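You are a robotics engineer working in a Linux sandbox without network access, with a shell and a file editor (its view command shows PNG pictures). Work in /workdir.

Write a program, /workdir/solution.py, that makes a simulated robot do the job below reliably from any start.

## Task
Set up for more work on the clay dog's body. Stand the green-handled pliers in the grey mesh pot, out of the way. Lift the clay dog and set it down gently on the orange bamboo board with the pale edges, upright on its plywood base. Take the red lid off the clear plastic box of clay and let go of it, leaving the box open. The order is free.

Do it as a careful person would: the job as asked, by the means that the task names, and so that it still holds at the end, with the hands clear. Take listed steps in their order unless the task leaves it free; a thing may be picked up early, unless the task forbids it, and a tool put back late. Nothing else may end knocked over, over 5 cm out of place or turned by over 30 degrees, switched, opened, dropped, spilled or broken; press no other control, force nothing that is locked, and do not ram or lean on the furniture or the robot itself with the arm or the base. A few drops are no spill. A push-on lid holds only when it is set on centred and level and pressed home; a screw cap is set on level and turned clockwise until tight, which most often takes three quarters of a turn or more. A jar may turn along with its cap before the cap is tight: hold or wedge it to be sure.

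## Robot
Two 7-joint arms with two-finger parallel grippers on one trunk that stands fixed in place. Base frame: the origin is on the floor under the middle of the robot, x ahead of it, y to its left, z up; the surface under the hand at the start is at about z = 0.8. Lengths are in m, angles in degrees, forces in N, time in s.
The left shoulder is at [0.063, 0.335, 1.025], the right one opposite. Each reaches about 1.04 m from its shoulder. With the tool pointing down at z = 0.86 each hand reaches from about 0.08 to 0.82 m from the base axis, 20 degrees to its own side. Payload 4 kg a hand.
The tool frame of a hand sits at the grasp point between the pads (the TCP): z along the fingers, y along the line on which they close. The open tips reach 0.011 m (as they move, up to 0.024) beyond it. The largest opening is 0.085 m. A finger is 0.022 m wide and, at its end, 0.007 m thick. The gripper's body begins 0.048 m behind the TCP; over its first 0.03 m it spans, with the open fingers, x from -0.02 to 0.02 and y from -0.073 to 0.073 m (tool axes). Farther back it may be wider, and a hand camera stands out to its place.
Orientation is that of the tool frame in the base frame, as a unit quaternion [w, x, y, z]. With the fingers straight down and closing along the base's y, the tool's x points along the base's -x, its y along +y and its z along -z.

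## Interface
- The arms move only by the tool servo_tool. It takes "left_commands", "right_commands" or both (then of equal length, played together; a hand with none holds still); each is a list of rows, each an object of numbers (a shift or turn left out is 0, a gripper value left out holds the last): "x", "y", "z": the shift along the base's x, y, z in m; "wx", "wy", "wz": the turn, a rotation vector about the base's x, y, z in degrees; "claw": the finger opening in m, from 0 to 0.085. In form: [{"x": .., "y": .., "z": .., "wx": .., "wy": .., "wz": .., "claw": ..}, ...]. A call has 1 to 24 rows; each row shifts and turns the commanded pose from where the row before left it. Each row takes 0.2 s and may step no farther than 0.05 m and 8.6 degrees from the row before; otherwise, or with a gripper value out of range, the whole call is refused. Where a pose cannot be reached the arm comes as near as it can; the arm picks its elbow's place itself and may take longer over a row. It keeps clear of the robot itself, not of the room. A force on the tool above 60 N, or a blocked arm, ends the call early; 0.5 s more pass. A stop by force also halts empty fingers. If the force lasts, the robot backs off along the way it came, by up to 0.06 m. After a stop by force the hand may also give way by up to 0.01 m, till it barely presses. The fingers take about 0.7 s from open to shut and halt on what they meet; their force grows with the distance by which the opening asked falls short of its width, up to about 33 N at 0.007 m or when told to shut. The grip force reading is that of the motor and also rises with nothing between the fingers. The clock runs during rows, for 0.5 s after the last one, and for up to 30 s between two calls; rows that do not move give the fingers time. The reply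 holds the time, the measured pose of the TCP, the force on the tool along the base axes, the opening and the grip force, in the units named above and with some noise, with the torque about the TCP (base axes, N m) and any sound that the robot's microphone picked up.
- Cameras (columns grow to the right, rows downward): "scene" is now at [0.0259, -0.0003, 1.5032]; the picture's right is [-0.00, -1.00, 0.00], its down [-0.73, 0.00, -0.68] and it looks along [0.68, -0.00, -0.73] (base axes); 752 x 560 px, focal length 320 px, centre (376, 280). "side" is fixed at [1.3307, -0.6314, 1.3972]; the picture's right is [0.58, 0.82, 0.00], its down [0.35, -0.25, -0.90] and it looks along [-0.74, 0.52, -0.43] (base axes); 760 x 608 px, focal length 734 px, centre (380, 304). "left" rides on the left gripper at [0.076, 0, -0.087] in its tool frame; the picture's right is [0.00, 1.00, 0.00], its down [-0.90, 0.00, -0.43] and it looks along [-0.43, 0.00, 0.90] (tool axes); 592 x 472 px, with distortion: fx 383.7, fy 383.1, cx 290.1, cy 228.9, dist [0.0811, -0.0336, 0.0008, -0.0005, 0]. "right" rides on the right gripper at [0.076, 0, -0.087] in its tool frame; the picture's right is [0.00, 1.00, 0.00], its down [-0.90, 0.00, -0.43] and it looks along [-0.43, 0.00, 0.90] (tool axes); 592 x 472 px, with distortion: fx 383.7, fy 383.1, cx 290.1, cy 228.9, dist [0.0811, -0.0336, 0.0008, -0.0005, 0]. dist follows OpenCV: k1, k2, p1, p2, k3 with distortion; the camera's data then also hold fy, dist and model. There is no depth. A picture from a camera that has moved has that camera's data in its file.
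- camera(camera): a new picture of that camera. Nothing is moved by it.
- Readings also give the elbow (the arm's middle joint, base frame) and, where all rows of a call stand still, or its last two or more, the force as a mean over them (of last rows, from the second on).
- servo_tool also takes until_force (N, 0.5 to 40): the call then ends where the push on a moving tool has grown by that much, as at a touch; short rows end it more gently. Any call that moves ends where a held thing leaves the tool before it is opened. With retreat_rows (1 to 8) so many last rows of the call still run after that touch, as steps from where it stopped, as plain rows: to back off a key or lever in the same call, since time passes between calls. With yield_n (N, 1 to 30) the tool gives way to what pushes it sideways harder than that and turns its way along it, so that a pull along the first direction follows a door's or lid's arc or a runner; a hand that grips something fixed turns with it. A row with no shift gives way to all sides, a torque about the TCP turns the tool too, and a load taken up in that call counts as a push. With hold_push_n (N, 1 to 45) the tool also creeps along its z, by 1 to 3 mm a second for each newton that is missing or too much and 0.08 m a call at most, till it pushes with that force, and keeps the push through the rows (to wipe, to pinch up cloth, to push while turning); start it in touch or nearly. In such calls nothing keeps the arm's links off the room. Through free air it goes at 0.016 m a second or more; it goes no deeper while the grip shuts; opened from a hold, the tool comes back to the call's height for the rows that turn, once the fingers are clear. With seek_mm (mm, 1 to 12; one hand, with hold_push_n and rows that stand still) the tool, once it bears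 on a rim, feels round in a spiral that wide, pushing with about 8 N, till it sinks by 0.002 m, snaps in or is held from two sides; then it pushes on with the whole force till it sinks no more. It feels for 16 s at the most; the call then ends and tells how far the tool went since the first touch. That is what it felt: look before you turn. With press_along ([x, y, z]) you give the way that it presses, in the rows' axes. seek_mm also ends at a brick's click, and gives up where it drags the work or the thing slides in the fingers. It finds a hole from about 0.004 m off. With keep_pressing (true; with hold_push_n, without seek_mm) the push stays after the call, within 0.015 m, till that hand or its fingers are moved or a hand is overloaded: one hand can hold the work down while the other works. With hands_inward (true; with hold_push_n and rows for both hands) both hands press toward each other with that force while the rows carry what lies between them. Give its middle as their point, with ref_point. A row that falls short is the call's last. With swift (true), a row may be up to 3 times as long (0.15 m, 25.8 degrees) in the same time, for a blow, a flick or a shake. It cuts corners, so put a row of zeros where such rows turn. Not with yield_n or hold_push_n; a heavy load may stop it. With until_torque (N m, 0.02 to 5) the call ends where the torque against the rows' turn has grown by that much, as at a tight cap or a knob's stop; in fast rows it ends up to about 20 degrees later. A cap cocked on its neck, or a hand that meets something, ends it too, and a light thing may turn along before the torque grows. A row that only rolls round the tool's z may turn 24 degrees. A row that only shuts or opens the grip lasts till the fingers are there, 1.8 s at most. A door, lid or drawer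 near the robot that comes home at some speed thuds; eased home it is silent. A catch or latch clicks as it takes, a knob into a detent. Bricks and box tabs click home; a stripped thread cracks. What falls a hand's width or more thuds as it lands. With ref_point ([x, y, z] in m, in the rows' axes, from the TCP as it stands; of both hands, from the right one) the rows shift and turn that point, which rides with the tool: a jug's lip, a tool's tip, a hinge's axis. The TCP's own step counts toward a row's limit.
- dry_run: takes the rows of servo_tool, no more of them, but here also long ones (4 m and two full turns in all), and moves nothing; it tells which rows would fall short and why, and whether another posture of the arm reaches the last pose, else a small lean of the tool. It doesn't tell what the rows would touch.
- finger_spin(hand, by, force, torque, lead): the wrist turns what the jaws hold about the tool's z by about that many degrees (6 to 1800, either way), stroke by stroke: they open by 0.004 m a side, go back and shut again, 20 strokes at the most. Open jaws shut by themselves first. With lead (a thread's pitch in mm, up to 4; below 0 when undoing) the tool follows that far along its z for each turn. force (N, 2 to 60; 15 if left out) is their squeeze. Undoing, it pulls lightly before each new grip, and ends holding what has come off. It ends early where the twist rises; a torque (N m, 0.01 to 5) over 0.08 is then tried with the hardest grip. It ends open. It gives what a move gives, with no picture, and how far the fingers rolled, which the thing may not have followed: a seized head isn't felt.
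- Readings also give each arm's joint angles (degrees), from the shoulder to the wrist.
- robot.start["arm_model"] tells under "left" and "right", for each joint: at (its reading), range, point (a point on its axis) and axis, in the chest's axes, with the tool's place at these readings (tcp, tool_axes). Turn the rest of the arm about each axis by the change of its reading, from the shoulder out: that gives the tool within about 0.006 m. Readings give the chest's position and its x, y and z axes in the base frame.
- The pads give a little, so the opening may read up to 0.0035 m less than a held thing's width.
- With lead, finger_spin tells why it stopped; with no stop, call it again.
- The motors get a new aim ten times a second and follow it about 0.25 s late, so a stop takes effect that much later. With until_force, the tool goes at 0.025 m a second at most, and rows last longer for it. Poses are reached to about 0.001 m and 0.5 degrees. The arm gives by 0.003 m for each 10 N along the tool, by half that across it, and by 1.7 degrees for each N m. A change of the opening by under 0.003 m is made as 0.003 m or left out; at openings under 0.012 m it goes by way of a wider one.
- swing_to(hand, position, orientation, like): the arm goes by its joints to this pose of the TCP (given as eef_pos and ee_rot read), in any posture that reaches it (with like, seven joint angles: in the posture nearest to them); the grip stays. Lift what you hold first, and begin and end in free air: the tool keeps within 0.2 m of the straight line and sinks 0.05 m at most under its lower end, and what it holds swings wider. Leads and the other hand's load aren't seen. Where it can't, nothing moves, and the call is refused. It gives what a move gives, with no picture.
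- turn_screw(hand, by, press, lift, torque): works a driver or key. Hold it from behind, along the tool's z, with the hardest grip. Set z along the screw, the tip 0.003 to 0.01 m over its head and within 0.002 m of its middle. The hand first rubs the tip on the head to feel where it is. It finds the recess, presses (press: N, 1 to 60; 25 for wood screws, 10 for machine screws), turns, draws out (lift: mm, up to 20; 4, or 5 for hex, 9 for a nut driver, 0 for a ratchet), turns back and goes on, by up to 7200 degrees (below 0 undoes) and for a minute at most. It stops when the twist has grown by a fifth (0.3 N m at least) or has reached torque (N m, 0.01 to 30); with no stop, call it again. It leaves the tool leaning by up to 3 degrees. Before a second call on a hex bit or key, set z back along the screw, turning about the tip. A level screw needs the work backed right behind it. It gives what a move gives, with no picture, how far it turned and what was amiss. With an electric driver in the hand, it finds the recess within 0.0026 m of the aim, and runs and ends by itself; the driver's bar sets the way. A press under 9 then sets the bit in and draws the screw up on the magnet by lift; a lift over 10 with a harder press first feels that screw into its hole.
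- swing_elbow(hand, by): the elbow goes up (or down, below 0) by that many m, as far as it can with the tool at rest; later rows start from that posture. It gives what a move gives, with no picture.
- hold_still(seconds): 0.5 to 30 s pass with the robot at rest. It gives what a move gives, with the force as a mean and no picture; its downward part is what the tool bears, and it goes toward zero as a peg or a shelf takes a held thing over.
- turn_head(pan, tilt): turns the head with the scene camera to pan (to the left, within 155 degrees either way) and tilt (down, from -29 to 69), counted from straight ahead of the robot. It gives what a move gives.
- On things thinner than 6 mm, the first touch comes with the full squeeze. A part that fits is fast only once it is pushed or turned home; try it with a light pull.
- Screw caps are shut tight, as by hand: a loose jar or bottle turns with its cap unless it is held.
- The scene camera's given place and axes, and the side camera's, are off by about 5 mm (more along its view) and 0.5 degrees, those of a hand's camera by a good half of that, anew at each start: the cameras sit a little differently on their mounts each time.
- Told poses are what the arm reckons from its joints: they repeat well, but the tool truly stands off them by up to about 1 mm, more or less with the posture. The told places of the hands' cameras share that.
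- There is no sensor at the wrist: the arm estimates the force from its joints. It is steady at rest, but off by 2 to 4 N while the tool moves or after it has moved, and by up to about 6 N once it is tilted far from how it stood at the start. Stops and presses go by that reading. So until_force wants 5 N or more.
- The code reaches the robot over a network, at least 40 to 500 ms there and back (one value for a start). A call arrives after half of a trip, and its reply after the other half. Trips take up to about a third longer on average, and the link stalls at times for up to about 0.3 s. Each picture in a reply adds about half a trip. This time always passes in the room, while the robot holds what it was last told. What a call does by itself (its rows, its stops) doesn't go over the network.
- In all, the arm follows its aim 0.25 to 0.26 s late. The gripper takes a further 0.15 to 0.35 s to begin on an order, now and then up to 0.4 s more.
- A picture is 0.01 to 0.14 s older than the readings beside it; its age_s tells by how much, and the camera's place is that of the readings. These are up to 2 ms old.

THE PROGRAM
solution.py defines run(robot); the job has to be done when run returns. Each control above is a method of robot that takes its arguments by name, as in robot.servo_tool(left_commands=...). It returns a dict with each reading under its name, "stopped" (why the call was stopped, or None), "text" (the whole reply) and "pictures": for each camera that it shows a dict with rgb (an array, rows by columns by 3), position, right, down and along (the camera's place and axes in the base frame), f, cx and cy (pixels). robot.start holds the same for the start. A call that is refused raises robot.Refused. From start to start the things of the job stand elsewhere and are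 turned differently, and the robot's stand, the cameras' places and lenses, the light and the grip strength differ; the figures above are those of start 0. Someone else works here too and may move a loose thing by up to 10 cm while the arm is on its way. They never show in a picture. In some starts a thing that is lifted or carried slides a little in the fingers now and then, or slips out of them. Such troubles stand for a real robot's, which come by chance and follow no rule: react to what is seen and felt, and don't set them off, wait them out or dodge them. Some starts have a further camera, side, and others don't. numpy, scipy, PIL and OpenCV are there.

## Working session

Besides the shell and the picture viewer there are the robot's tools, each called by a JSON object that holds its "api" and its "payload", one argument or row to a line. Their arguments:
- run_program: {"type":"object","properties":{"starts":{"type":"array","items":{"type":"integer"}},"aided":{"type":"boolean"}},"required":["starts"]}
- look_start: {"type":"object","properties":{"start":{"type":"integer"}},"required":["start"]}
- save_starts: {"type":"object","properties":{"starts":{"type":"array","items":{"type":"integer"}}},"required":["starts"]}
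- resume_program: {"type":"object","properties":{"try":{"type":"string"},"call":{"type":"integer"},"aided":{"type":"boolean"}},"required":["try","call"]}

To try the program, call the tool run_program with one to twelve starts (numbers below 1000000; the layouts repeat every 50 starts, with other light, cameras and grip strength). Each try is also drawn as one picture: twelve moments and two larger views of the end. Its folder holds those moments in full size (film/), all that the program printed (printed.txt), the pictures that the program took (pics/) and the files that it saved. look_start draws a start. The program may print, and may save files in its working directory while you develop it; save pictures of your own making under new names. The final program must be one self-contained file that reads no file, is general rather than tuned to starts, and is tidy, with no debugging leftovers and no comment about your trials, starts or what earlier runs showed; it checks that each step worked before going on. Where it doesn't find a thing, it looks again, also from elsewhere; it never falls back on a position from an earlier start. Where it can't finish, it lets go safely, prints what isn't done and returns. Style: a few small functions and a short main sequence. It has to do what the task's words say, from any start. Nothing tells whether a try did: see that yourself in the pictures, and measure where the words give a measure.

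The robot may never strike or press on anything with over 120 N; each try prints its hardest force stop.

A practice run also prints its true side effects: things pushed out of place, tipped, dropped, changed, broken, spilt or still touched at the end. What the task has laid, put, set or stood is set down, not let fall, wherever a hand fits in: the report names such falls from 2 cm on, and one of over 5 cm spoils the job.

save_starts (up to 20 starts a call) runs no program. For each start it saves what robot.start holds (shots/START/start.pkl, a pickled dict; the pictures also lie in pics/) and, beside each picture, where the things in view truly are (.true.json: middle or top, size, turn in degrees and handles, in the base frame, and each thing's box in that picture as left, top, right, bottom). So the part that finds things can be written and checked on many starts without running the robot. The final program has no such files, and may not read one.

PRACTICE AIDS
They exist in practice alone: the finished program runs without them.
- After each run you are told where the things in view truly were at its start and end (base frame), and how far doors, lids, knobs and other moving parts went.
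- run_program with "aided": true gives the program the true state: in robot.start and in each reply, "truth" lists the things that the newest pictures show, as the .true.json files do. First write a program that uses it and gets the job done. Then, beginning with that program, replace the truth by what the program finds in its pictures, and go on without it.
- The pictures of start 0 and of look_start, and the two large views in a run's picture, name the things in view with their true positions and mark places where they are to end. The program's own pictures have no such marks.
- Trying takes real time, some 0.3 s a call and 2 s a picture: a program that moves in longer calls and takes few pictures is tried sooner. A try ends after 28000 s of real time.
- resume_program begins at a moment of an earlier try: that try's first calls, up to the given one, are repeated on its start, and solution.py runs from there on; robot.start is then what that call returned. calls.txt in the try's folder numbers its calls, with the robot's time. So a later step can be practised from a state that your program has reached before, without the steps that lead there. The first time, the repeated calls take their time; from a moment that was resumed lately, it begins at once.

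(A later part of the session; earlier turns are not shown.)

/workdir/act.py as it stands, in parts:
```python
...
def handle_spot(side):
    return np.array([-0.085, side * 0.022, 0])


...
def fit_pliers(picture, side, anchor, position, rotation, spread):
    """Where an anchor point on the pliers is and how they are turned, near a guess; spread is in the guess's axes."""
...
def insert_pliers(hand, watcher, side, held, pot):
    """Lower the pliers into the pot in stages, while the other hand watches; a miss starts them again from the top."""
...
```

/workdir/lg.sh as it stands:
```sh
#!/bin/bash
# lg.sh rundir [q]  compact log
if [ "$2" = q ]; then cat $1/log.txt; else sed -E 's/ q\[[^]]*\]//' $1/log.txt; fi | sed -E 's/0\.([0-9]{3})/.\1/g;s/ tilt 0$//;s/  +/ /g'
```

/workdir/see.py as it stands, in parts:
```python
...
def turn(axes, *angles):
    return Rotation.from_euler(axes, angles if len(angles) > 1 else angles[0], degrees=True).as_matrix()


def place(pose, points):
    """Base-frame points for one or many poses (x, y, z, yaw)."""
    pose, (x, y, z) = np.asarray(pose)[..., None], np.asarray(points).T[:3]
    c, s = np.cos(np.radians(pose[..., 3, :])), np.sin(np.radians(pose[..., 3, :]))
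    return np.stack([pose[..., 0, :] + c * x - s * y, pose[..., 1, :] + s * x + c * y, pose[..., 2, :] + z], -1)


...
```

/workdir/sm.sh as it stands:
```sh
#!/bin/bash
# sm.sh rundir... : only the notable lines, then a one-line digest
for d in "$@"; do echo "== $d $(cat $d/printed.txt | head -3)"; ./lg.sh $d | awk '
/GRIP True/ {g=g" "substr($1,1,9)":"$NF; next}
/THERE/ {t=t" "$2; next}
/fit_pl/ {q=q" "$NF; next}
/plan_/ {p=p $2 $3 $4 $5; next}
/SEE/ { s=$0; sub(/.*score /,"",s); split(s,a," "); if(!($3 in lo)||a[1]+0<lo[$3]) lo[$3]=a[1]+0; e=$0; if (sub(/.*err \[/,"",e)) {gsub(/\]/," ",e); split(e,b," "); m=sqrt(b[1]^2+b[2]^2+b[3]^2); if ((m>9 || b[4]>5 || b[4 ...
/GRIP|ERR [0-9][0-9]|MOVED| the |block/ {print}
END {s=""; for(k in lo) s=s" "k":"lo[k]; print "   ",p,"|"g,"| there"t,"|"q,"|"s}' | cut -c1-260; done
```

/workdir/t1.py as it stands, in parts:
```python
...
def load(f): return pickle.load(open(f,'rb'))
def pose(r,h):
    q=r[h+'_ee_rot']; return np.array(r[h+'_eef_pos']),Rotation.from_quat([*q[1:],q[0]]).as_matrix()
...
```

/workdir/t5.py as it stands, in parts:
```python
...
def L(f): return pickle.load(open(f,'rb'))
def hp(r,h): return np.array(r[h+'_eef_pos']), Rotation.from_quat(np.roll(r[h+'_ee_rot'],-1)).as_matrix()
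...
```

```bash
cd /workdir && cat vp.py t5.py; ls runs/023_start57/*.pkl | head -40; ./lg.sh runs/023_start57 | sed -n 90,135p
```

```text
import sys,pickle,cv2,numpy as np
# vp.py out cols scale pkls...
out,cols,sc=sys.argv[1],int(sys.argv[2]),float(sys.argv[3])
ims=[]
for f in sys.argv[4:]:
    P=pickle.load(open(f,'rb'))[0]
    im=cv2.resize(P['rgb'][:,:,::-1].copy(),None,fx=sc,fy=sc,interpolation=cv2.INTER_AREA if sc<1 else cv2.INTER_CUBIC)
    cv2.putText(im,f.split('/')[-1][:18],(4,14),0,.45,(255,255,0),1); ims.append(im)
while len(ims)%cols: ims.append(np.zeros_like(ims[0]))
cv2.imwrite(out,np.vstack([np.hstack(ims[i:i+cols]) for i in range(0,len(ims),cols)]))
import pickle,sys,cv2,numpy as np
exec(open('see.py').read()); exec(open('act.py').read())
def L(f): return pickle.load(open(f,'rb'))
def hp(r,h): return np.array(r[h+'_eef_pos']), Rotation.from_quat(np.roll(r[h+'_ee_rot'],-1)).as_matrix()
def px(P,X):
    K,d=lens(P); q=(np.asarray(X)-P['position'])@axes(P).T
    return cv2.projectPoints(q.reshape(-1,1,3),np.zeros(3),np.zeros(3),K,d)[0][:,0]
def draw(P,sets,sc=2,box=None):
    im=cv2.resize((255*(P['rgb'][:,:,::-1]/255.)**.7).astype(np.uint8),None,fx=sc,fy=sc,interpolation=cv2.INTER_CUBIC)
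    for X,c in sets:
        for u,v in px(P,X): cv2.circle(im,(int((u+.5)*sc),int((v+.5)*sc)),1,c,-1)
    return im if box is None else im[box[1]*sc:box[3]*sc,box[0]*sc:box[2]*sc]
if __name__=='__main__':
    d='runs/016_start9/'
    Pw,T,r,_=L(d+'034_insert_pliers.pkl'); Ph,_,_,_=L(d+'035_insert_pliers.pkl')
    print(T['long-nosed pliers'])
    p,R=hp(r,'left'); held=leaning(180,0,-24).T
    spot=handle_spot(-1); g=np.array([0,0,TIP-.012])
    M=np.vstack([PLIERS[PLIERS[:,3]>0,:3],np.outer(np.linspace(-.3,1,14),NOSE)])
    X0=p+R@g+(M-spot)@(R@held).T
    at,A,q=fit_pliers([Pw,Ph],spot,p+R@g,R@held,[0.006,0.002,0.006,6,20,4]); X1=at+(M-spot)@A.T
    a=draw(Pw,[(X0,(255,255,0)),(X1,(0,0,255))],3,(200,0,400,340)); b=draw(Ph,[(X0,(255,255,0)),(X1,(0,0,255))],3,(220,132,480,472))
    c=cv2.resize((green(*cv2.GaussianBlur(Pw['rgb'].astype(np.float32),(0,0),.8).transpose(2,0,1))*255).astype(np.uint8)[0:340,200:400],None,fx=3,fy=3)
    cv2.imwrite('view/a.png',np.hstack([a,b,cv2.cvtColor(c,8)]))
runs/023_start57/007_see_pot.pkl
runs/023_start57/010_see_pot.pkl
runs/023_start57/014_see_board.pkl
runs/023_start57/017_see_board.pkl
runs/023_start57/020_see_pliers.pkl
runs/023_start57/023_see_pliers.pkl
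runs/023_start57/027_see_pliers.pkl
runs/023_start57/033_see_pliers.pkl
runs/023_start57/036_see_pliers.pkl
runs/023_start57/040_see_pliers.pkl
runs/023_start57/045_see_pliers.pkl
runs/023_start57/052_see_pliers.pkl
runs/023_start57/060_insert_pliers.pkl
runs/023_start57/063_insert_pliers.pkl
runs/023_start57/066_insert_pliers.pkl
runs/023_start57/069_insert_pliers.pkl
runs/023_start57/074_insert_pliers.pkl
runs/023_start57/078_insert_pliers.pkl
runs/023_start57/081_insert_pliers.pkl
runs/023_start57/084_insert_pliers.pkl
runs/023_start57/087_insert_pliers.pkl
runs/023_start57/092_insert_pliers.pkl
runs/023_start57/095_insert_pliers.pkl
runs/023_start57/098_insert_pliers.pkl
runs/023_start57/101_insert_pliers.pkl
runs/023_start57/109_stow_pliers.pkl
runs/023_start57/116_see_pliers.pkl
runs/023_start57/119_see_pliers.pkl
runs/023_start57/122_see_pliers.pkl
runs/023_start57/125_see_pliers.pkl
runs/023_start57/128_see_pliers.pkl
runs/023_start57/132_see_board.pkl
runs/023_start57/135_see_board.pkl
runs/023_start57/139_see_dog.pkl
runs/023_start57/142_see_dog.pkl
runs/023_start57/145_see_dog.pkl
runs/023_start57/148_see_dog.pkl
runs/023_start57/153_still_there.pkl
runs/023_start57/156_still_there.pkl
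runs/023_start57/171_see_dog.pkl
 SEE #78 pot [.336 .418 .800] -1 score 0.59 err [-1.9 2.2 0.0] 0.0
 fit_pliers d[2.5 -0.9 -1.2] rot[2 5 1] q0.84
hang_pliers #79 t165 L [.355 .464 1.092] F[-1 -1 -1] w.0112 
 SEE #81 pot [.336 .418 .800] 6 score 0.57 err [-1.6 1.9 0.0] -0.0
 fit_pliers d[-4.0 -0.8 -0.8] rot[2 1 0] q0.66
hang_pliers #82 t169 L [.356 .461 1.065] F[-1 -1 -0] w.0112 
 SEE #84 pot [.336 .419 .800] -4 score 0.56 err [-1.8 2.6 0.0] -0.0
hang_pliers #85 t173 L [.355 .461 1.019] F[-0 -1 -0] w.0112 
 SEE #87 pot [.347 .429 .800] -0 score 0.51 err [-2.3 2.4 0.0] -0.0
insert_pliers #88 t176 L [.356 .462 1.115] F[0 -0 -2] w.0112 
aim #89 t177 R [.276 .236 1.183] F[3 0 3] w.0853 
hang_pliers #90 t178 L [.365 .473 1.118] F[-1 -2 -2] w.0112 
 SEE #92 pot [.347 .429 .800] 3 score 0.58 err [-2.2 2.2 0.0] -0.0
 fit_pliers d[0.9 -0.9 -0.5] rot[-2 -1 1] q0.58
hang_pliers #93 t182 L [.364 .472 1.090] F[-0 -0 0] w.0112 
 SEE #95 pot [.347 .429 .800] -1 score 0.58 err [-2.1 2.4 0.0] -0.0
 fit_pliers d[0.5 -0.9 0.8] rot[3 -1 -2] q0.66
hang_pliers #96 t186 L [.365 .472 1.067] F[-0 -1 -1] w.0112 
 SEE #98 pot [.347 .430 .800] 1 score 0.58 err [-1.9 2.9 0.0] -0.0
hang_pliers #99 t190 L [.365 .472 1.020] F[-0 -1 -0] w.0112 
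 SEE #101 pot [.355 .438 .800] -7 score 0.50 err [-1.8 1.2 0.0] -0.0
insert_pliers #102 t195 L [.365 .472 .970] F[-0 -1 0] w.0112 TOUCH 
insert_pliers #103 t197 L [.364 .472 .971] F[-1 -1 0] w.0112 TOUCH 
insert_pliers #104 t198 L [.365 .472 .971] F[-0 -1 -1] w.0109 
let_go #106 t201 L [.336 .515 1.020] F[-0 -1 0] w.0245 
stow_pliers #107 t203 L [.337 .513 1.151] F[0 -1 1] w.0245 
 SEE #109 pot [.375 .464 .800] 3 score 0.47 err [-2.3 1.8 0.0] -0.0
 fit_pliers d[-0.0 4.5 3.0] rot[-44 -24 23] q0.22
park #110 t207 R [.276 .236 1.220] F[2 1 2] w.0853 
park swing #111 t212 R [.369 -.470 1.270] F[2 2 2] w.0853 
park #112 t214 L [.369 .470 1.270] F[-0 -0 -1] w.0853 
park swing #113 t217 L [.370 .470 1.270] F[-2 -1 -1] w.0853 
aim #114 t220 L [.522 .235 1.184] F[-2 0 0] w.0853 
 SEE #116 pliers [.282 .248 .805] 73 score 0.18 err [-37.3 96.5 799.5] -134.6
 SEE #116 pliers [.283 .248 .805] 69 score 0.18 err [-37.1 96.4 799.5] -138.8
 SEE #116 pliers [.282 .248 .805] 65 score 0.18 err [-37.4 96.5 799.5] -142.5
 SEE #116 pliers [.282 .247 .805] 61 score 0.18 err [-37.3 95.7 799.5] -146.8
 SEE #116 pliers [.283 .248 .805] 57 score 0.18 err [-37.1 96.5 799.5] -150.8
 SEE #116 pliers [.282 .248 .805] 53 score 0.18 err [-37.4 96.5 799.5] -154.6
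 SEE #116 pliers [.282 .247 .805] 49 score 0.18 err [-37.3 95.7 799.5] -158.8
 SEE #116 pliers [.283 .248 .805] 45 score 0.18 err [-37.1 96.5 799.5] -162.8
 SEE #116 pliers [.282 .248 .805] 41 score 0.18 err [-37.4 96.5 799.5] -166.6
aim #117 t228 L [.740 .164 1.183] F[-2 0 0] w.0853 
 SEE #119 pliers [.627 .499 .860] 131 score 0.10 err [307.7 348.0 854.5] -77.2
 SEE #119 pliers [.628 .499 .860] 127 score 0.10 err [308.5 347.3 854.5] -81.0
 SEE #119 pliers [.681 .497 .805] 342 score 0.09 err [361.1 345.3 799.5] 133.5
```

```bash
cd /workdir && cd runs/023_start57 && python3 ../../vp.py /workdir/view/a.png 3 0.9 060_*.pkl 063_*.pkl 066_*.pkl 069_*.pkl 074_*.pkl 078_*.pkl
```

```text
(no output)
```

View /workdir/view/a.png

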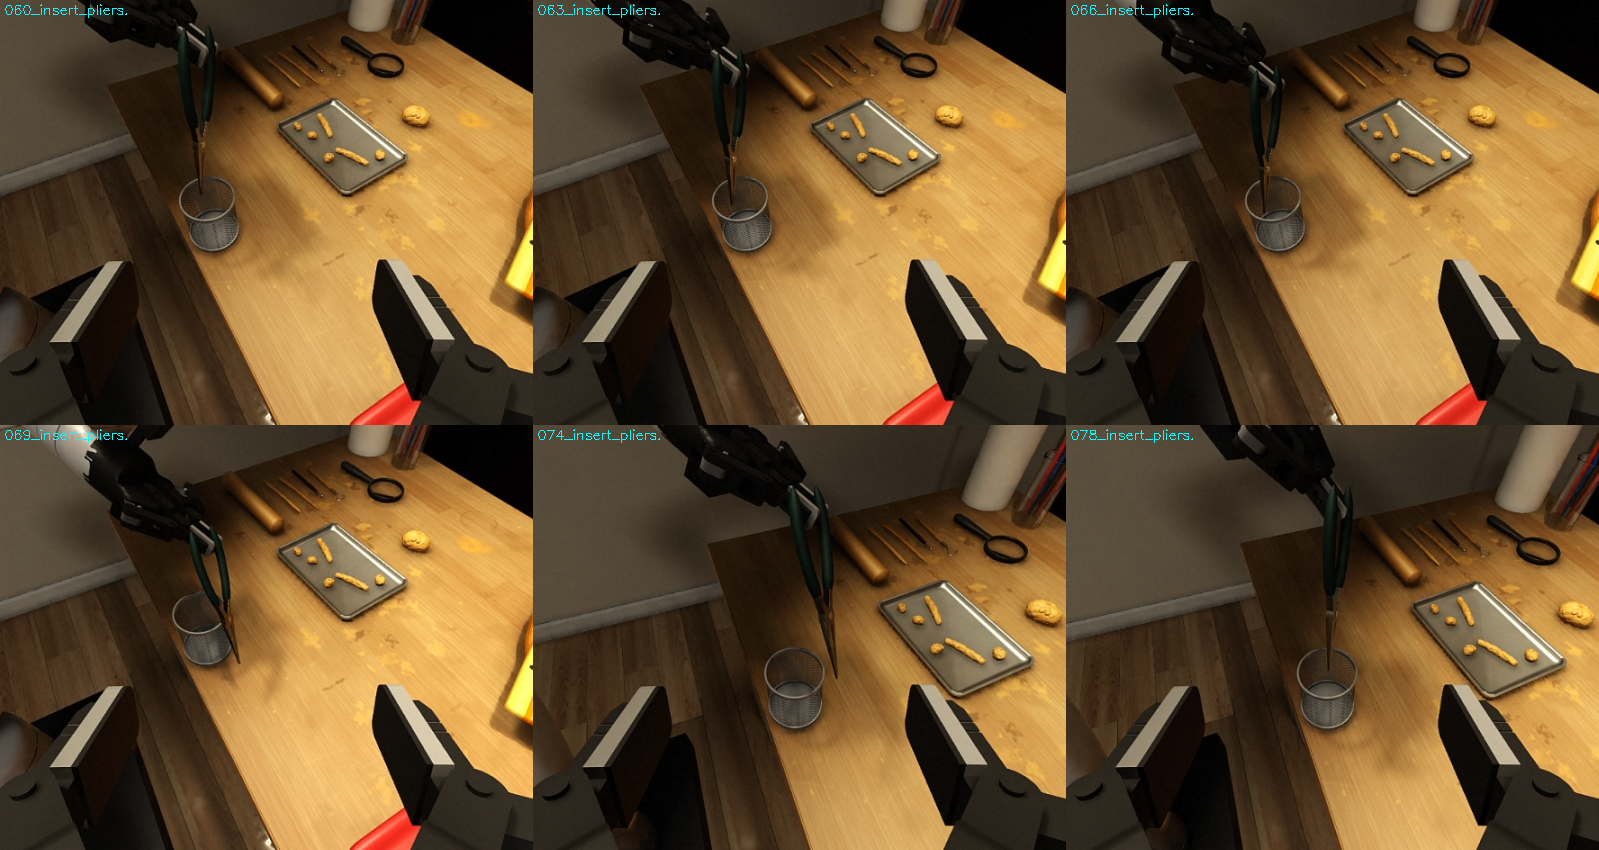

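```bash
cd /workdir && cat > t16.py <<'E'
from t5 import *
import glob
d=sys.argv[1]
for f in sorted(glob.glob(d+'/*insert_pliers.pkl'))[:int(sys.argv[2])]:
    P,T,r,_=L(f); p,R=hp(r,'left'); t=T['long-nosed pliers']
    print(f[-21:-18], 'TCP',p.round(3),'z',R[:,2].round(2),'y',R[:,1].round(2),'pl',t['centre'],t.get('size'),t.get('yaw'),t.get('tilt'),'pot',T['tool pot']['centre'][:2],'cam',P['position'].round(2))
print(t)
E
python3 t16.py runs/023_start57 7;  python3 t16.py runs/023_start55 4; ./sm.sh runs/023_start62
```

```text
060 TCP [0.369 0.428 1.105] z [ 0.43 -0.84 -0.33] y [-0.81 -0.52  0.28] pl [0.353, 0.383, 1.043] [0.186, 0.038, 0.011] -133.0 95 pot [0.339, 0.392] cam [0.26 0.09 1.3 ]
063 TCP [0.365 0.432 1.079] z [ 0.43 -0.84 -0.33] y [-0.8  -0.52  0.29] pl [0.349, 0.388, 1.018] [0.186, 0.038, 0.011] -134.0 94 pot [0.339, 0.392] cam [0.26 0.09 1.3 ]
066 TCP [0.366 0.433 1.061] z [ 0.42 -0.83 -0.36] y [-0.79 -0.53  0.3 ] pl [0.348, 0.389, 0.999] [0.186, 0.038, 0.011] -138.0 93 pot [0.339, 0.392] cam [0.26 0.09 1.3 ]
069 TCP [0.367 0.433 1.014] z [ 0.42 -0.83 -0.36] y [-0.79 -0.53  0.3 ] pl [0.365, 0.369, 0.959] [0.186, 0.038, 0.011] -97.0 115 pot [0.338, 0.416] cam [0.26 0.09 1.3 ]
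074 TCP [0.362 0.46  1.113] z [ 0.49 -0.8  -0.36] y [-0.75 -0.59  0.3 ] pl [0.366, 0.396, 1.058] [0.186, 0.038, 0.011] -92.0 115 pot [0.338, 0.416] cam [0.25 0.18 1.29]
078 TCP [0.356 0.464 1.119] z [ 0.41 -0.66 -0.63] y [-0.63 -0.7   0.33] pl [0.348, 0.413, 1.052] [0.186, 0.038, 0.011] -118.0 96 pot [0.338, 0.416] cam [0.25 0.18 1.29]
081 TCP [0.355 0.464 1.092] z [ 0.39 -0.61 -0.69] y [-0.6  -0.74  0.31] pl [0.345, 0.417, 1.023] [0.186, 0.038, 0.011] -127.0 91 pot [0.338, 0.416] cam [0.25 0.18 1.29]
{'name': 'long-nosed pliers', 'centre': [0.345, 0.417, 1.023], 'size': [0.186, 0.038, 0.011], 'yaw': -127.0, 'tilt': 91, 'foot_top_z': [0.93, 1.115]}
040 TCP [0.41  0.461 1.1  ] z [ 0.5  -0.86  0.07] y [-0.84 -0.46  0.27] pl [0.398, 0.429, 1.047] [0.186, 0.038, 0.011] -137.0 90 pot [0.383, 0.42] cam [0.3  0.18 1.29]
043 TCP [0.405 0.46  1.068] z [ 0.49 -0.87  0.05] y [-0.84 -0.46  0.28] pl [0.392, 0.429, 1.015] [0.186, 0.038, 0.011] -141.0 89 pot [0.383, 0.42] cam [0.3  0.18 1.29]
046 TCP [0.406 0.46  1.047] z [ 0.5  -0.87  0.04] y [-0.84 -0.47  0.28] pl [0.393, 0.428, 0.994] [0.186, 0.038, 0.011] -142.0 88 pot [0.383, 0.42] cam [0.3  0.18 1.29]
049 TCP [0.406 0.46  1.   ] z [ 0.5  -0.87  0.05] y [-0.84 -0.47  0.29] pl [0.393, 0.428, 0.947] [0.186, 0.038, 0.011] -141.0 89 pot [0.383, 0.42] cam [0.3  0.18 1.29]
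{'name': 'long-nosed pliers', 'centre': [0.393, 0.428, 0.947], 'size': [0.186, 0.038, 0.011], 'yaw': -141.0, 'tilt': 89, 'foot_top_z': [0.853, 1.042]}
== runs/023_start62 
 MOVED #30 long-nosed pliers [.743, .158, .871] -121.0 -> [.808, .092, .871] -91.0
take_pliers #40 t71 L [.734 .130 1.083] F[0 -0 1] w.0853 ERR 72 56
take_pliers #41 t73 L [.743 .138 1.051] F[1 1 -0] w.0215 ERR 119 43
aim #54 t101 R [.307 .070 1.191] F[-3 2 -2] w.0853 ERR 57 9
hang_pliers #116 t221 L [.287 .331 1.010] F[3 1 -1] w.0125 ERR 159 106
hang_pliers #121 t234 L [.387 .388 1.115] F[3 -1 -2] w.0125 stopped in row 15 (left hand): the arm was blocked (forearm on something outside); the com 
    (-1,0,0,-4)(-1,0,-8,-10)(-1,0,0,0) | take_plie:w.0125 take_plie:w.0125 take_by_c:w.0532 take_by_f:w.0705 box_held:w.0767 pinch_lid:w.0120 | there 1.00 0.50 0.80 1.00 | q0.84 q0.93 q0.92 q0.26 q0.80 q0.63 q0.82 q0.77 q0.88 | board:0.44 lid:0.8 pot:0.53 plie
```

```bash
cd /workdir; ./lg.sh runs/023_start62 q | grep -v 'SEE.*pliers.*score 0\.[0-5]' | sed -n 20,100p | cut -c1-200
```

```text
take_pliers #28 t45 L [.761 .221 .913] F[0 -0 0] w.0208 q[5 64 -16 24 13 89 -72] 
 MOVED #30 long-nosed pliers [.743, .158, .871] -121.0 -> [.808, .092, .871] -91.0
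let_go #32 t54 L [.757 .223 .982] F[1 1 -0] w.0240 q[8 68 -15 1 13 106 -70] 
aim #33 t55 L [.678 .236 1.098] F[2 0 -1] w.0240 q[4 48 -15 26 10 104 -72] 
aim #34 t59 L [.680 .150 1.184] F[1 0 -1] w.0853 q[2 27 -28 56 17 69 -8] 
 SEE #36 pliers [.814 .066 .871] 268 score 0.86 err [-4.1 -2.1 0.5] -1.2
aim #37 t62 L [.764 .083 1.137] F[2 1 -2] w.0853 q[12 45 -24 33 21 75 -6] 
 SEE #39 pliers [.815 .066 .871] 268 score 0.96 err [-2.9 -1.7 0.5] -0.9
 plan_pliers (-1, 0, -8, -10)
take_pliers #40 t71 L [.734 .130 1.083] F[0 -0 1] w.0853 q[21 60 75 2 -68 108 -50] ERR 72 56
take_pliers #41 t73 L [.743 .138 1.051] F[1 1 -0] w.0215 q[19 62 82 2 -77 108 -61] ERR 119 43
 SEE #43 pliers [.816 .067 .871] 268 score 1.00 err [-2.1 -0.4 0.5] -0.8
take_pliers #44 t82 L [.789 .157 .912] F[1 2 0] w.0215 q[24 70 76 29 -78 92 -84] 
 SEE #46 pliers [.817 .067 .871] 270 score 0.81 err [-1.1 -0.5 0.5] 0.7
take_pliers #47 t86 L [.793 .157 .892] F[1 1 0] w.0215 q[25 71 75 32 -77 89 -84] TOUCH 
take_pliers #48 t87 L [.791 .155 .892] F[1 2 -0] w.0215 q[25 71 75 32 -77 89 -83] 
 SEE #50 pliers [.818 .067 .871] 271 score 0.69 err [0.8 -1.9 1.5] 2.9
take_pliers GRIP True #51 t94 L [.792 .155 .892] F[2 2 -0] w.0125 q[25 71 75 32 -77 89 -83] 
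take_pliers #52 t96 L [.792 .156 .917] F[1 0 -2] w.0115 q[23 70 75 28 -76 92 -86] 
insert_pliers #53 t97 L [.695 .180 .997] F[1 1 -2] w.0115 q[38 57 81 58 -68 93 -70] 
aim #54 t101 R [.307 .070 1.191] F[-3 2 -2] w.0853 q[51 -14 -2 121 -38 14 41] ERR 57 9
hang_pliers #56 t109 L [.409 .351 1.101] F[2 0 -4] w.0115 q[87 -62 103 109 -26 69 94] 
 SEE #58 pot [.375 .326 .800] -10 score 0.66 err [2.8 5.2 0.0] 0.0
 fit_pliers d[-1.7 -3.9 -6.9] rot[-1 4 -1] q0.84
aim #59 t112 R [.303 .132 1.182] F[-3 3 -3] w.0853 q[94 -8 36 121 -80 9 90] 
hang_pliers #60 t113 L [.404 .363 1.103] F[3 -1 -3] w.0115 q[84 -58 103 109 -26 71 91] 
 SEE #62 pot [.372 .321 .800] 0 score 0.65 err [-0.3 -0.0 0.0] -0.0
 fit_pliers d[0.6 0.0 -1.6] rot[-0 0 0] q0.93
hang_pliers #63 t116 L [.402 .359 1.073] F[2 0 -3] w.0115 q[86 -62 105 110 -23 69 93] 
 SEE #65 pot [.372 .321 .800] -2 score 0.63 err [0.0 -0.1 0.0] -0.0
 fit_pliers d[4.7 0.1 0.1] rot[2 -1 -1] q0.92
hang_pliers #66 t120 L [.404 .358 1.054] F[2 1 -3] w.0115 q[87 -63 107 110 -22 68 95] 
 SEE #68 pot [.372 .321 .800] 1 score 0.63 err [-0.0 -0.4 0.0] -0.0
hang_pliers #69 t123 L [.404 .358 1.008] F[1 -2 -0] w.0115 q[88 -68 112 112 -19 65 98] 
 SEE #71 pot [.375 .329 .800] 4 score 0.60 err [0.3 0.2 0.0] -0.0
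insert_pliers #72 t129 L [.404 .358 .938] F[4 -0 1] w.0112 q[90 -76 118 111 -13 61 103] 
insert_pliers #73 t130 L [.404 .359 .938] F[4 1 -2] w.0112 q[90 -76 118 111 -13 61 102] 
let_go #75 t132 L [.389 .426 .948] F[3 -1 -0] w.0245 q[86 -74 119 102 -12 74 102] 
stow_pliers #76 t135 L [.389 .427 1.149] F[2 -1 -0] w.0245 q[82 -56 104 97 -27 86 87] 
 SEE #78 pot [.384 .371 .800] -9 score 0.69 err [0.3 -0.4 0.0] 0.0
 fit_pliers d[0.8 8.6 -15.9] rot[-3 -10 33] q0.26
park #79 t138 R [.303 .132 1.220] F[-3 4 -4] w.0853 q[76 -8 20 115 -50 14 57] 
park swing #80 t143 R [.370 -.470 1.270] F[0 2 -1] w.0853 q[-1 -13 20 80 1 87 7] 
park #81 t147 L [.369 .470 1.270] F[2 0 -1] w.0853 q[-9 -12 14 81 -1 86 8] 
aim #82 t149 L [.537 .211 1.184] F[2 -0 1] w.0853 q[6 4 -8 85 0 62 1] 
aim #85 t156 L [.740 .164 1.185] F[0 1 0] w.0853 q[11 36 -6 39 4 76 -1] 
aim #88 t164 L [.452 .037 1.184] F[3 1 0] w.0853 q[20 4 -17 85 1 62 0] 
aim #91 t174 L [.589 .438 1.185] F[3 2 -0] w.0853 q[-6 10 8 78 -2 63 2] 
aim #94 t182 L [.440 .304 1.183] F[4 -1 2] w.0853 q[1 -12 -1 100 -2 62 2] 
 SEE #96 pliers [.334 .234 .805] 297 score 0.94 err [-1.2 -2.4 -0.5] -0.2
aim #97 t185 L [.284 .252 1.070] F[2 1 2] w.0853 q[9 -33 -2 130 -7 53 12] 
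 SEE #99 pliers [.333 .235 .805] 297 score 0.99 err [-2.1 -1.5 -0.5] -0.2
 plan_pliers (-1, 0, 0, 0)
take_pliers #100 t192 L [.187 .315 .967] F[1 0 0] w.0853 q[-68 -34 -35 137 -20 73 -73] 
take_pliers #101 t194 L [.275 .301 .877] F[0 1 0] w.0215 q[-107 -27 -89 138 -37 49 -72] 
 SEE #103 pliers [.335 .238 .805] 298 score 0.87 err [-0.4 1.7 -0.5] 1.3
take_pliers #104 t198 L [.276 .303 .847] F[-0 0 0] w.0215 q[-117 -29 -99 142 -45 43 -64] 
 SEE #106 pliers [.335 .236 .805] 298 score 0.78 err [0.2 -0.8 -0.5] 0.9
take_pliers #107 t202 L [.276 .302 .824] F[0 1 0] w.0215 q[-123 -32 -106 144 -53 40 -58] TOUCH 
take_pliers #108 t203 L [.275 .301 .824] F[-0 1 1] w.0215 q[-123 -32 -105 143 -53 40 -58] 
 SEE #110 pliers [.335 .235 .805] 297 score 0.65 err [-0.1 -1.4 -0.5] -0.5
take_pliers GRIP True #111 t209 L [.276 .301 .825] F[-1 0 -0] w.0125 q[-123 -32 -105 143 -52 40 -59] 
take_pliers #112 t211 L [.275 .302 .849] F[-1 1 -1] w.0125 q[-116 -30 -97 141 -44 45 -66] 
insert_pliers #113 t212 L [.176 .316 .930] F[-0 1 -0] w.0125 q[-76 -35 -40 144 -23 66 -67] 
aim #114 t217 R [.305 .134 1.182] F[-3 3 -3] w.0853 q[109 -10 49 121 -73 6 83] 
hang_pliers #116 t221 L [.287 .331 1.010] F[3 1 -1] w.0125 q[-26 -41 -26 145 -7 36 -33] ERR 159 106
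 SEE #118 pot [.383 .371 .800] -10 score 0.57 err [-0.8 0.5 0.0] 0.0
 fit_pliers d[-0.9 2.1 -3.7] rot[-1 -0 -0] q0.80
insert_pliers #119 t224 L [.285 .331 1.079] F[3 1 0] w.0125 q[-24 -43 -20 133 -4 50 -31] 
aim #120 t226 R [.313 .177 1.183] F[-3 4 -4] w.0853 q[113 -1 56 116 -86 12 92] 
hang_pliers #121 t234 L [.387 .388 1.115] F[3 -1 -2] w.0125 q[126 -112 -14 125 65 107 -31] stopped in row 15 (left hand): the arm was blocked (forearm on something outside); the com 
elbow #122 t238 L [.387 .387 1.115] F[4 -2 -1] w.0125 q[75 -96 52 127 38 49 13] [-0.04 0.74 0.99]
 SEE #124 pot [.384 .372 .800] -1 score 0.53 err [0.0 0.5 0.0] 0.0
 fit_pliers d[-4.4 -2.4 -3.6] rot[2 2 2] q0.63
aim #125 t240 R [.313 .177 1.183] F[-4 5 -3] w.0853 q[113 -1 56 116 -86 12 92] 
hang_pliers #126 t242 L [.417 .405 1.096] F[2 -2 -3] w.0125 q[90 -108 54 108 30 68 31] 
elbow #127 t244 L [.417 .406 1.096] F[3 -1 -3] w.0125 q[81 -91 75 109 8 60 57] [0.01 0.75 1.02]
 SEE #129 pot [.384 .372 .800] 2 score 0.67 err [-0.0 0.6 0.0] -0.0
 fit_pliers d[2.8 -0.8 0.1] rot[-0 -2 0] q0.82
hang_pliers #130 t247 L [.417 .404 1.068] F[3 -0 -2] w.0125 q[81 -96 78 110 10 60 60] 
elbow #131 t248 L [.417 .405 1.068] F[3 -0 -2] w.0125 q[79 -80 95 110 -12 61 84] [-0.01 0.74 1.11]
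```

```bash
cd /workdir && cat k3.py | head -60; cat k8.py | head -50; grep -h MOVED runs/02[1-3]*/log.txt runs/01[6-9]*/log.txt | grep -i -E 'pliers|pot|dog|lid' | cut -c1-150 | head -40
```

```text
import pickle,numpy as np,lib
from t5 import *
S=pickle.load(open('shots/6/start.pkl','rb')); K=lib.Kin(S,'left')
def tau(q,load=1.02,off=0):
    p,R,P,A=K.fk(q); s,e,w=P[1],P[3],P[5]; u=unit(e-s); f=unit(w-e); t=R[:,2]
    B=[(1.164,s+.1*u,1),(1.164,s+.327*u,2),(.93,e+.076*f,3),(.678,e+.272*f,4),(.678,w+.045*t,5),(.5,w+.135*t,6),(1.1,w+.22*t,6),(load,p,6)]
    return np.array([sum(np.cross(c-P[j],[0,0,-9.81*m])@A[j] for m,c,l in B if l>=j) for j in range(7)])
def family(p,R,q):
    q=K.ik(p,R,np.radians(q)); out=[]
    if q is None: return out
    for sg in (1,-1):
        x=q.copy(); prev=None
        for i in range(150):
            p0,R0,P,A=K.fk(x); J=np.vstack([np.cross(A,p0-P).T,.3*A.T]); n=np.linalg.svd(J)[2][-1]
            n=n*(np.sign(n@prev) if prev is not None else sg); prev=n
            x=K.ik(p,R,x+.05*n)
            if x is None: break
            out.append((sg*(i+1),x.copy()))
    return [x for _,x in sorted(out+[(0,q)],key=lambda a:a[0])]
if __name__=='__main__':
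    for n,q in (('ok',[26,50,-2,47,27,40,-35]),('ok',[24,51,-12,38,32,57,-37]),('ok',[47,50,-6,42,40,59,-56]),('ok',[46,48,8,49,30,47,-52]),('sag',[13,53,-8,44,23,38,-22]),('sag',[22,58,-13,32,31,53,-30]),('sag',[14,55,-10,42,15,32,-10])):
        print(n,np.round(tau(np.radians(q)),1))
    b=np.array([.938,.052,.866,21])
    def show(name,p,R):
        F=family(p,R,[20,45,0,50,20,40,-30]); print(name,np.round(p,3),len(F))
        last=None
        for x in F:
            e=K.fk(x)[2][3]
            if e[2]>1.0 and (last is None or np.linalg.norm(e-last)>.09): last=e; print('   q',np.round(np.degrees(x)).astype(int),'elbow',np.round(e,2),'tau',np.round(tau(x)[1:6]).astype(int))
    g=np.r_[b[:3]+heading(21)*-.04+heading(85)*.011,-5]
    show('top48',*dog_grasp(g,48,lift=.025))
    for hd,tilt in ((45,10),(35,25)):
        g=np.r_[b[:3]+heading(21)*-.035+heading(hd+90)*.011,hd]
        R=leaning(hd-90,90-tilt)@turn('z',90); show('side %d %d'%(hd,tilt),place(g,[(0,-.02,.175)])[0],R)
from k3 import *
def sg(g,tilt,lift): return place(g,[(.0,-.017,.152+lift)])[0],leaning(g[3]+90,90-tilt)@turn('z',-90)
for bx,by in ((.938,.052),(.838,.152)):
  b=np.array([bx,by,.866,21]); st=np.array([bx-.388,-.27,.8,226]); g=np.r_[place(b,[(-.026,-.005,0)])[0],226]
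  p,R=sg(st,8,0); p1,_=sg(g,8,.028)
  top=p-R[:,2]*.07+UP*.24
  F=family(top,R,[35,20,-40,110,-50,-38,-38])
  for q3 in (-40,-20,0,15):
    x=min(F,key=lambda x:abs(np.degrees(x[2])-q3)); s=str(np.round(np.degrees(x)).astype(int))
    pts=[top,top-UP*.24,p,p+UP*.094,p1]
    for a,c in zip(pts,pts[1:]):
        for t in np.linspace(0,1,30)[1:]: x=K.ik(a+(c-a)*t,R,x)
        if c is pts[3] or c is pts[4]: s+=' '+str(np.round(np.degrees(x)).astype(int))
    print(s,np.round(K.fk(x)[2][3],2),round(tau(x)[1],1))
  MOVED #32 long-nosed pliers [0.793, 0.108, 0.871] -121.0 -> [0.839, 0.027, 0.871] -68.0
  MOVED #27 long-nosed pliers [0.743, 0.108, 0.871] -121.0 -> [0.793, 0.027, 0.871] -75.0
  MOVED #30 long-nosed pliers [0.743, 0.158, 0.871] -121.0 -> [0.808, 0.092, 0.871] -91.0
  MOVED #28 long-nosed pliers [0.793, 0.158, 0.871] -121.0 -> [0.843, 0.08, 0.871] -76.0
```

```bash
cd /workdir && sed -n '/class Kin/,/^def /p' lib.py | head -50; python3 - <<'E'
import glob,json
rows=[]
for s in range(30):
    T=json.load(open(sorted(glob.glob('shots/%d/pics/*scene.true.json'%s))[0]))
    T=T['things'] if isinstance(T,dict) else T
    g={t['name']:t for t in T}
    rows.append((s,g['tool pot']['centre'][:2],g.get('long-nosed pliers',{}).get('centre',[0,0])[:2],g.get('long-nosed pliers',{}).get('yaw')))
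for r in rows: print(r,end=' ')
E
grep -h hang_pliers runs/022*/log.txt runs/023*/log.txt | awk 'NR%4==0' | sed -E 's/F\[[^]]*\]//' | cut -c13-110 | head -40
```

```text
class Kin:
    def __init__(s,start,h):
        m=start['arm_model'][h]; A=np.array(start['chest axes'],float).T; c=np.array(start['chest position'],float)
        s.at=np.radians(m['at']); s.lim=np.radians(m['range']); s.pt=np.array(m['point'])@A.T+c
        s.ax=np.array([unit(a) for a in m['axis']])@A.T; s.tcp=A@np.array(m['tcp'])+c; s.R=A@np.array(m['tool_axes']).T
        u,_,v=np.linalg.svd(s.R); s.R=u@v
    def fk(s,q):
        R=np.eye(3); t=np.zeros(3); P=[]; A=[]
        for p,a,d in zip(s.pt,s.ax,q-s.at):
            P.append(R@p+t); A.append(R@a)
            Q=cv2.Rodrigues(a*d)[0]; t=t+R@(p-Q@p); R=R@Q
        return R@s.tcp+t,R@s.R,np.array(P),np.array(A)
    def ik(s,p,R,q,it=60,margin=np.radians(3)):
        q=np.array(q,float)
        for _ in range(it):
            p0,R0,P,A=s.fk(q); e=np.r_[p-p0,0.3*cv2.Rodrigues(R@R0.T)[0].ravel()]
            if np.linalg.norm(e)<3e-4: return q
            J=np.vstack([np.cross(A,p0-P).T,0.3*A.T])
            dq=J.T@np.linalg.solve(J@J.T+1e-4*np.eye(6),e)
            stuck=((q<=s.lim[:,0]+margin)&(dq<0))|((q>=s.lim[:,1]-margin)&(dq>0))
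            if stuck.any():
                J[:,stuck]=0; dq=J.T@np.linalg.solve(J@J.T+1e-4*np.eye(6),e)
            q=np.clip(q+dq*min(1,0.4/np.abs(dq).max()),s.lim[:,0]+margin,s.lim[:,1]-margin)
        return None

def hand(az,tilt,spin=0):
(0, [0.36, 0.421], [0.743, 0.158], -121.0) (1, [0.506, 0.139], [0.793, 0.108], -121.0) (2, [0.451, 0.424], [0.843, 0.208], -121.0) (3, [0.343, 0.212], [0.743, 0.158], -121.0) (4, [0.538, 0.247], [0.793, 0.108], -121.0) (5, [0.383, 0.42], [0.793, 0.158], -121.0) (6, [0.443, 0.132], [0.793, 0.108], -121.0) (7, [0.339, 0.392], [0.743, 0.108], -121.0) (8, [0.369, 0.36], [0.743, 0.208], -121.0) (9, [0.532, 0.27], [0.843, 0.158], -121.0) (10, [0.543, 0.346], [0.843, 0.158], -121.0) (11, [0.494, 0.414], [0.793, 0.108], -121.0) (12, [0.372, 0.321], [0.743, 0.158], -121.0) (13, [0.428, 0.345], [0.843, 0.108], -121.0) (14, [0.4, 0.349], [0.743, 0.158], -121.0) (15, [0.382, 0.211], [0.743, 0.158], -121.0) (16, [0.389, 0.28], [0.793, 0.158], -121.0) (17, [0.462, 0.377], [0.793, 0.158], -121.0) (18, [0.443, 0.229], [0.843, 0.158], -121.0) (19, [0.539, 0.352], [0.793, 0.158], -121.0) (20, [0.497, 0.389], [0.793, 0.158], -121.0) (21, [0.396, 0.286], [0.793, 0.158], -121.0) (22, [0.651, 0.226], [0.843, 0.108], -121.0) (23, [0.591, 0.159], [0.793, 0.108], -121.0) (24, [0.389, 0.242], [0.793, 0.158], -121.0) (25, [0.466, 0.487], [0.793, 0.208], -121.0) (26, [0.602, 0.269], [0.843, 0.108], -121.0) (27, [0.395, 0.281], [0.743, 0.108], -121.0) (28, [0.476, 0.242], [0.743, 0.108], -121.0) (29, [0.579, 0.266], [0.843, 0.108], -121.0) #49 t76 L [0.550 0.151 1.002]  w0.0129 q[-46 90 -80 82 -10 64 86]  
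#50 t83 L [0.428 0.223 1.002]  w0.0124 q[-57 66 -50 105 -37 73 117]  
#49 t76 L [0.482 0.254 0.998]  w0.0128 q[-66 93 -81 96 -7 62 87]  
#49 t76 L [0.636 0.182 1.003]  w0.0128 q[-41 98 -96 65 7 70 73]  
#49 t79 L [0.482 0.532 0.995]  w0.0127 q[-97 88 -76 91 -12 63 90]  
#50 t98 L [0.489 0.146 1.002]  w0.0129 q[-49 96 -84 91 -6 62 85]  
#49 t85 L [0.403 0.393 1.002]  w0.0125 q[-69 52 -17 111 -51 92 139]  
#99 t172 L [0.572 0.292 1.046]  w0.0125 q[-62 77 -75 84 -18 64 88]  
#68 t131 L [0.577 0.276 1.055]  w0.0115 q[-11 42 25 81 -69 104 114]  
#44 t73 L [0.406 0.460 1.047]  w0.0128 q[-104 78 -76 106 -20 63 93]  
#64 t144 L [0.366 0.433 1.061]  w0.0112 q[73 -87 66 112 22 68 37]  
#79 t165 L [0.355 0.464 1.092]  w0.0112 q[69 -64 64 105 20 76 26]  
#93 t182 L [0.364 0.472 1.090]  w0.0112 q[70 -64 64 104 22 76 28]  
#42 t73 L [0.574 0.389 1.067]  w0.0130 q[-72 85 -82 82 -15 66 85]  
#42 t75 L [0.521 0.455 1.072]  w0.0129 q[-86 82 -82 89 -15 64 84]  
#60 t113 L [0.404 0.363 1.103]  w0.0115 q[84 -58 103 109 -26 71 91]  
#116 t221 L [0.287 0.331 1.010]  w0.0125 q[-26 -41 -26 145 -7 36 -33]  ERR 159 106
#134 t252 L [0.417 0.404 1.046]  w0.0125 q[80 -81 97 110 -11 60 85]  
#47 t81 L [0.434 0.372 1.056]  w0.0123 q[-78 50 -45 106 -44 79 115]  
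#85 t169 L [0.428 0.310 1.058]  w0.0112 q[96 -65 89 106 -1 63 68]  
#45 t81 L [0.492 0.417 1.047]  w0.0127 q[-87 91 -87 96 -8 61 81]  
#46 t78 L [0.572 0.388 1.049]  w0.0128 q[-73 90 -88 83 -6 63 77]  
#45 t94 L [0.527 0.431 1.048]  w0.0127 q[-83 89 -87 89 -7 62 79]  
#46 t81 L [0.692 0.260 1.048]  w0.0127 q[-43 93 -92 54 -2 74 76]  
```

```bash
cd /workdir && cat > t17.py <<'E'
from t5 import *
import glob
from multiprocessing import Pool
def one(d):
    out=[]; F=sorted(glob.glob(d+'/*.pkl')); g=None
    for f in F:
        if 'see_pliers' in f: g=f; n=0
        elif 'insert_pliers' in f and g:
            if n==0:
                _,T,r,_=L(g); p,R=hp(r,'left'); t=T['long-nosed pliers']; pose=np.r_[place([*t['centre'],t['yaw']],[[.024,.0105,0]])[0],t['yaw']]
                spot=handle_spot(-1); pinch=R.T@(place(pose,[spot])[0]-p)*[1,0,1]; held=R.T@turn('z',pose[3]); out.append('%s pinch %s'%(d[5:],(pinch*1000).round(0)))
            n+=1
            if n>4: continue
            P,T,r,_=L(f); p,R=hp(r,'left'); t=T['long-nosed pliers']
            at,A,q=fit_pliers(P,-1,spot,p+R@pinch,R@held,SP)
            held=R.T@A
            c=at+A@(np.array([-.024,-.0105,0])-spot)
            out[-1]+=' | %s q%.2f'%(((c-t['centre'])*1000).round(0).astype(int),q)
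    return out
SP=[0.007,0.0015,0.0015,5,10,3]
if __name__=='__main__':
    for o in Pool(8).map(one,sorted(glob.glob('runs/02[23]_*'))): print(*o,sep='\n')
E
nproc; time python3 t17.py
```

```text
2
022_start1 pinch [ 0.  0. 15.] | [ 2  9 -3] q0.80 | [ 0  8 -1] q0.83 | [ 2 11 -5] q0.83 | [ 2 10 -6] q0.77
022_start15 pinch [ 4.  0. 17.] | [ 3 -2  0] q0.78 | [ 4  0 -5] q0.80 | [ 4  1 -5] q0.72 | [ 3 -2 -1] q0.64
022_start18 pinch [ 2.  0. 14.] | [-1  5 -5] q0.84 | [0 4 0] q0.81 | [ 0  4 -3] q0.84 | [ 0  4 -3] q0.81
022_start23 pinch [ 3.  0. 15.] | [ 2  7 -5] q0.75 | [3 7 2] q0.73 | [2 6 1] q0.74 | [2 4 0] q0.84
022_start25 pinch [ 2.  0. 15.] | [ 0  0 -1] q0.67 | [1 3 2] q0.59 | [3 1 0] q0.57 | [ 1  2 -2] q0.51
022_start6 pinch [ 3.  0. 14.] | [3 0 1] q0.86 | [ 3  3 -1] q0.86 | [4 2 0] q0.86 | [ 5  3 -5] q0.86
022_start8 pinch [ 1.  0. 17.] | [-2  9  5] q0.64 | [-1  9  0] q0.63 | [ 1 11  5] q0.60 | [ 1 11 -3] q0.52
022_start9 pinch [ 2.  0. 19.] | [1 1 3] q0.86 | [1 2 3] q0.80 | [2 3 4] q0.77 | [1 1 5] q0.70
023_start54 pinch [ 6.  0. 21.] | [ 0 -1  0] q0.92 | [ 2 -1  1] q0.92 | [2 0 0] q0.91 | [2 2 0] q0.94
023_start55 pinch [ 4.  0. 16.] | [1 2 1] q0.71 | [1 1 1] q0.65 | [ 1  1 -2] q0.61 | [ 1  4 -2] q0.49
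023_start57 pinch [-1.  0. 23.] | [ 0  6 -3] q0.91 | [ 0  5 -4] q0.88 | [ 1  5 -3] q0.88 | [ 1 11 -3] q0.87
023_start60 pinch [ 3.  0. 13.] | [0 2 5] q0.71 | [0 4 1] q0.73 | [0 5 5] q0.62 | [0 6 2] q0.67
023_start61 pinch [-1.  0. 14.] | [ 2  4 -4] q0.85 | [ 1  4 -6] q0.85 | [ 2  5 -2] q0.86 | [ 2  5 -8] q0.81
023_start62 pinch [ 2.  0. 23.] | [ 7 10 -1] q0.90 | [ 4  9 -8] q0.93 | [ 5 11 -9] q0.92 | [ 7 12 -4] q0.92
023_start62 pinch [ 0.  0. 18.] | [-2  1 -1] q0.82 | [4 2 2] q0.65 | [2 4 2] q0.81 | [ 4  4 -1] q0.76
023_start64 pinch [ 1.  0. 17.] | [-1  2 -7] q0.82 | [ 0  4 -3] q0.74 | [ 0  4 -9] q0.65 | [ 0  5 -6] q0.70
023_start66 pinch [ 0.  0. 23.] | [ 4 11 -6] q0.96 | [ 4 12 -4] q0.95 | [ 5 11 -7] q0.96 | [ 6 12 -7] q0.95
023_start67 pinch [-1.  0. 15.] | [ 1  6 -5] q0.81 | [ 2  7 -3] q0.83 | [ 2  5 -7] q0.84 | [ 2  7 -4] q0.82
023_start69 pinch [-1.  0. 15.] | [ 2  5 -4] q0.77 | [ 3  5 -4] q0.70 | [ 3  6 -1] q0.70 | [ 4  6 -4] q0.74
023_start70 pinch [ 3.  0. 15.] | [ 1  0 -2] q0.84 | [ 2  2 -3] q0.85 | [ 3  3 -2] q0.84 | [ 3  4 -4] q0.81
023_start72 pinch [-1. -0. 13.] | [ 1  5 -2] q0.84 | [ 0  3 -2] q0.86 | [ 0  4 -2] q0.84 | [2 5 2] q0.83
real	0m10.676s
user	0m18.495s
sys	0m1.713s
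```

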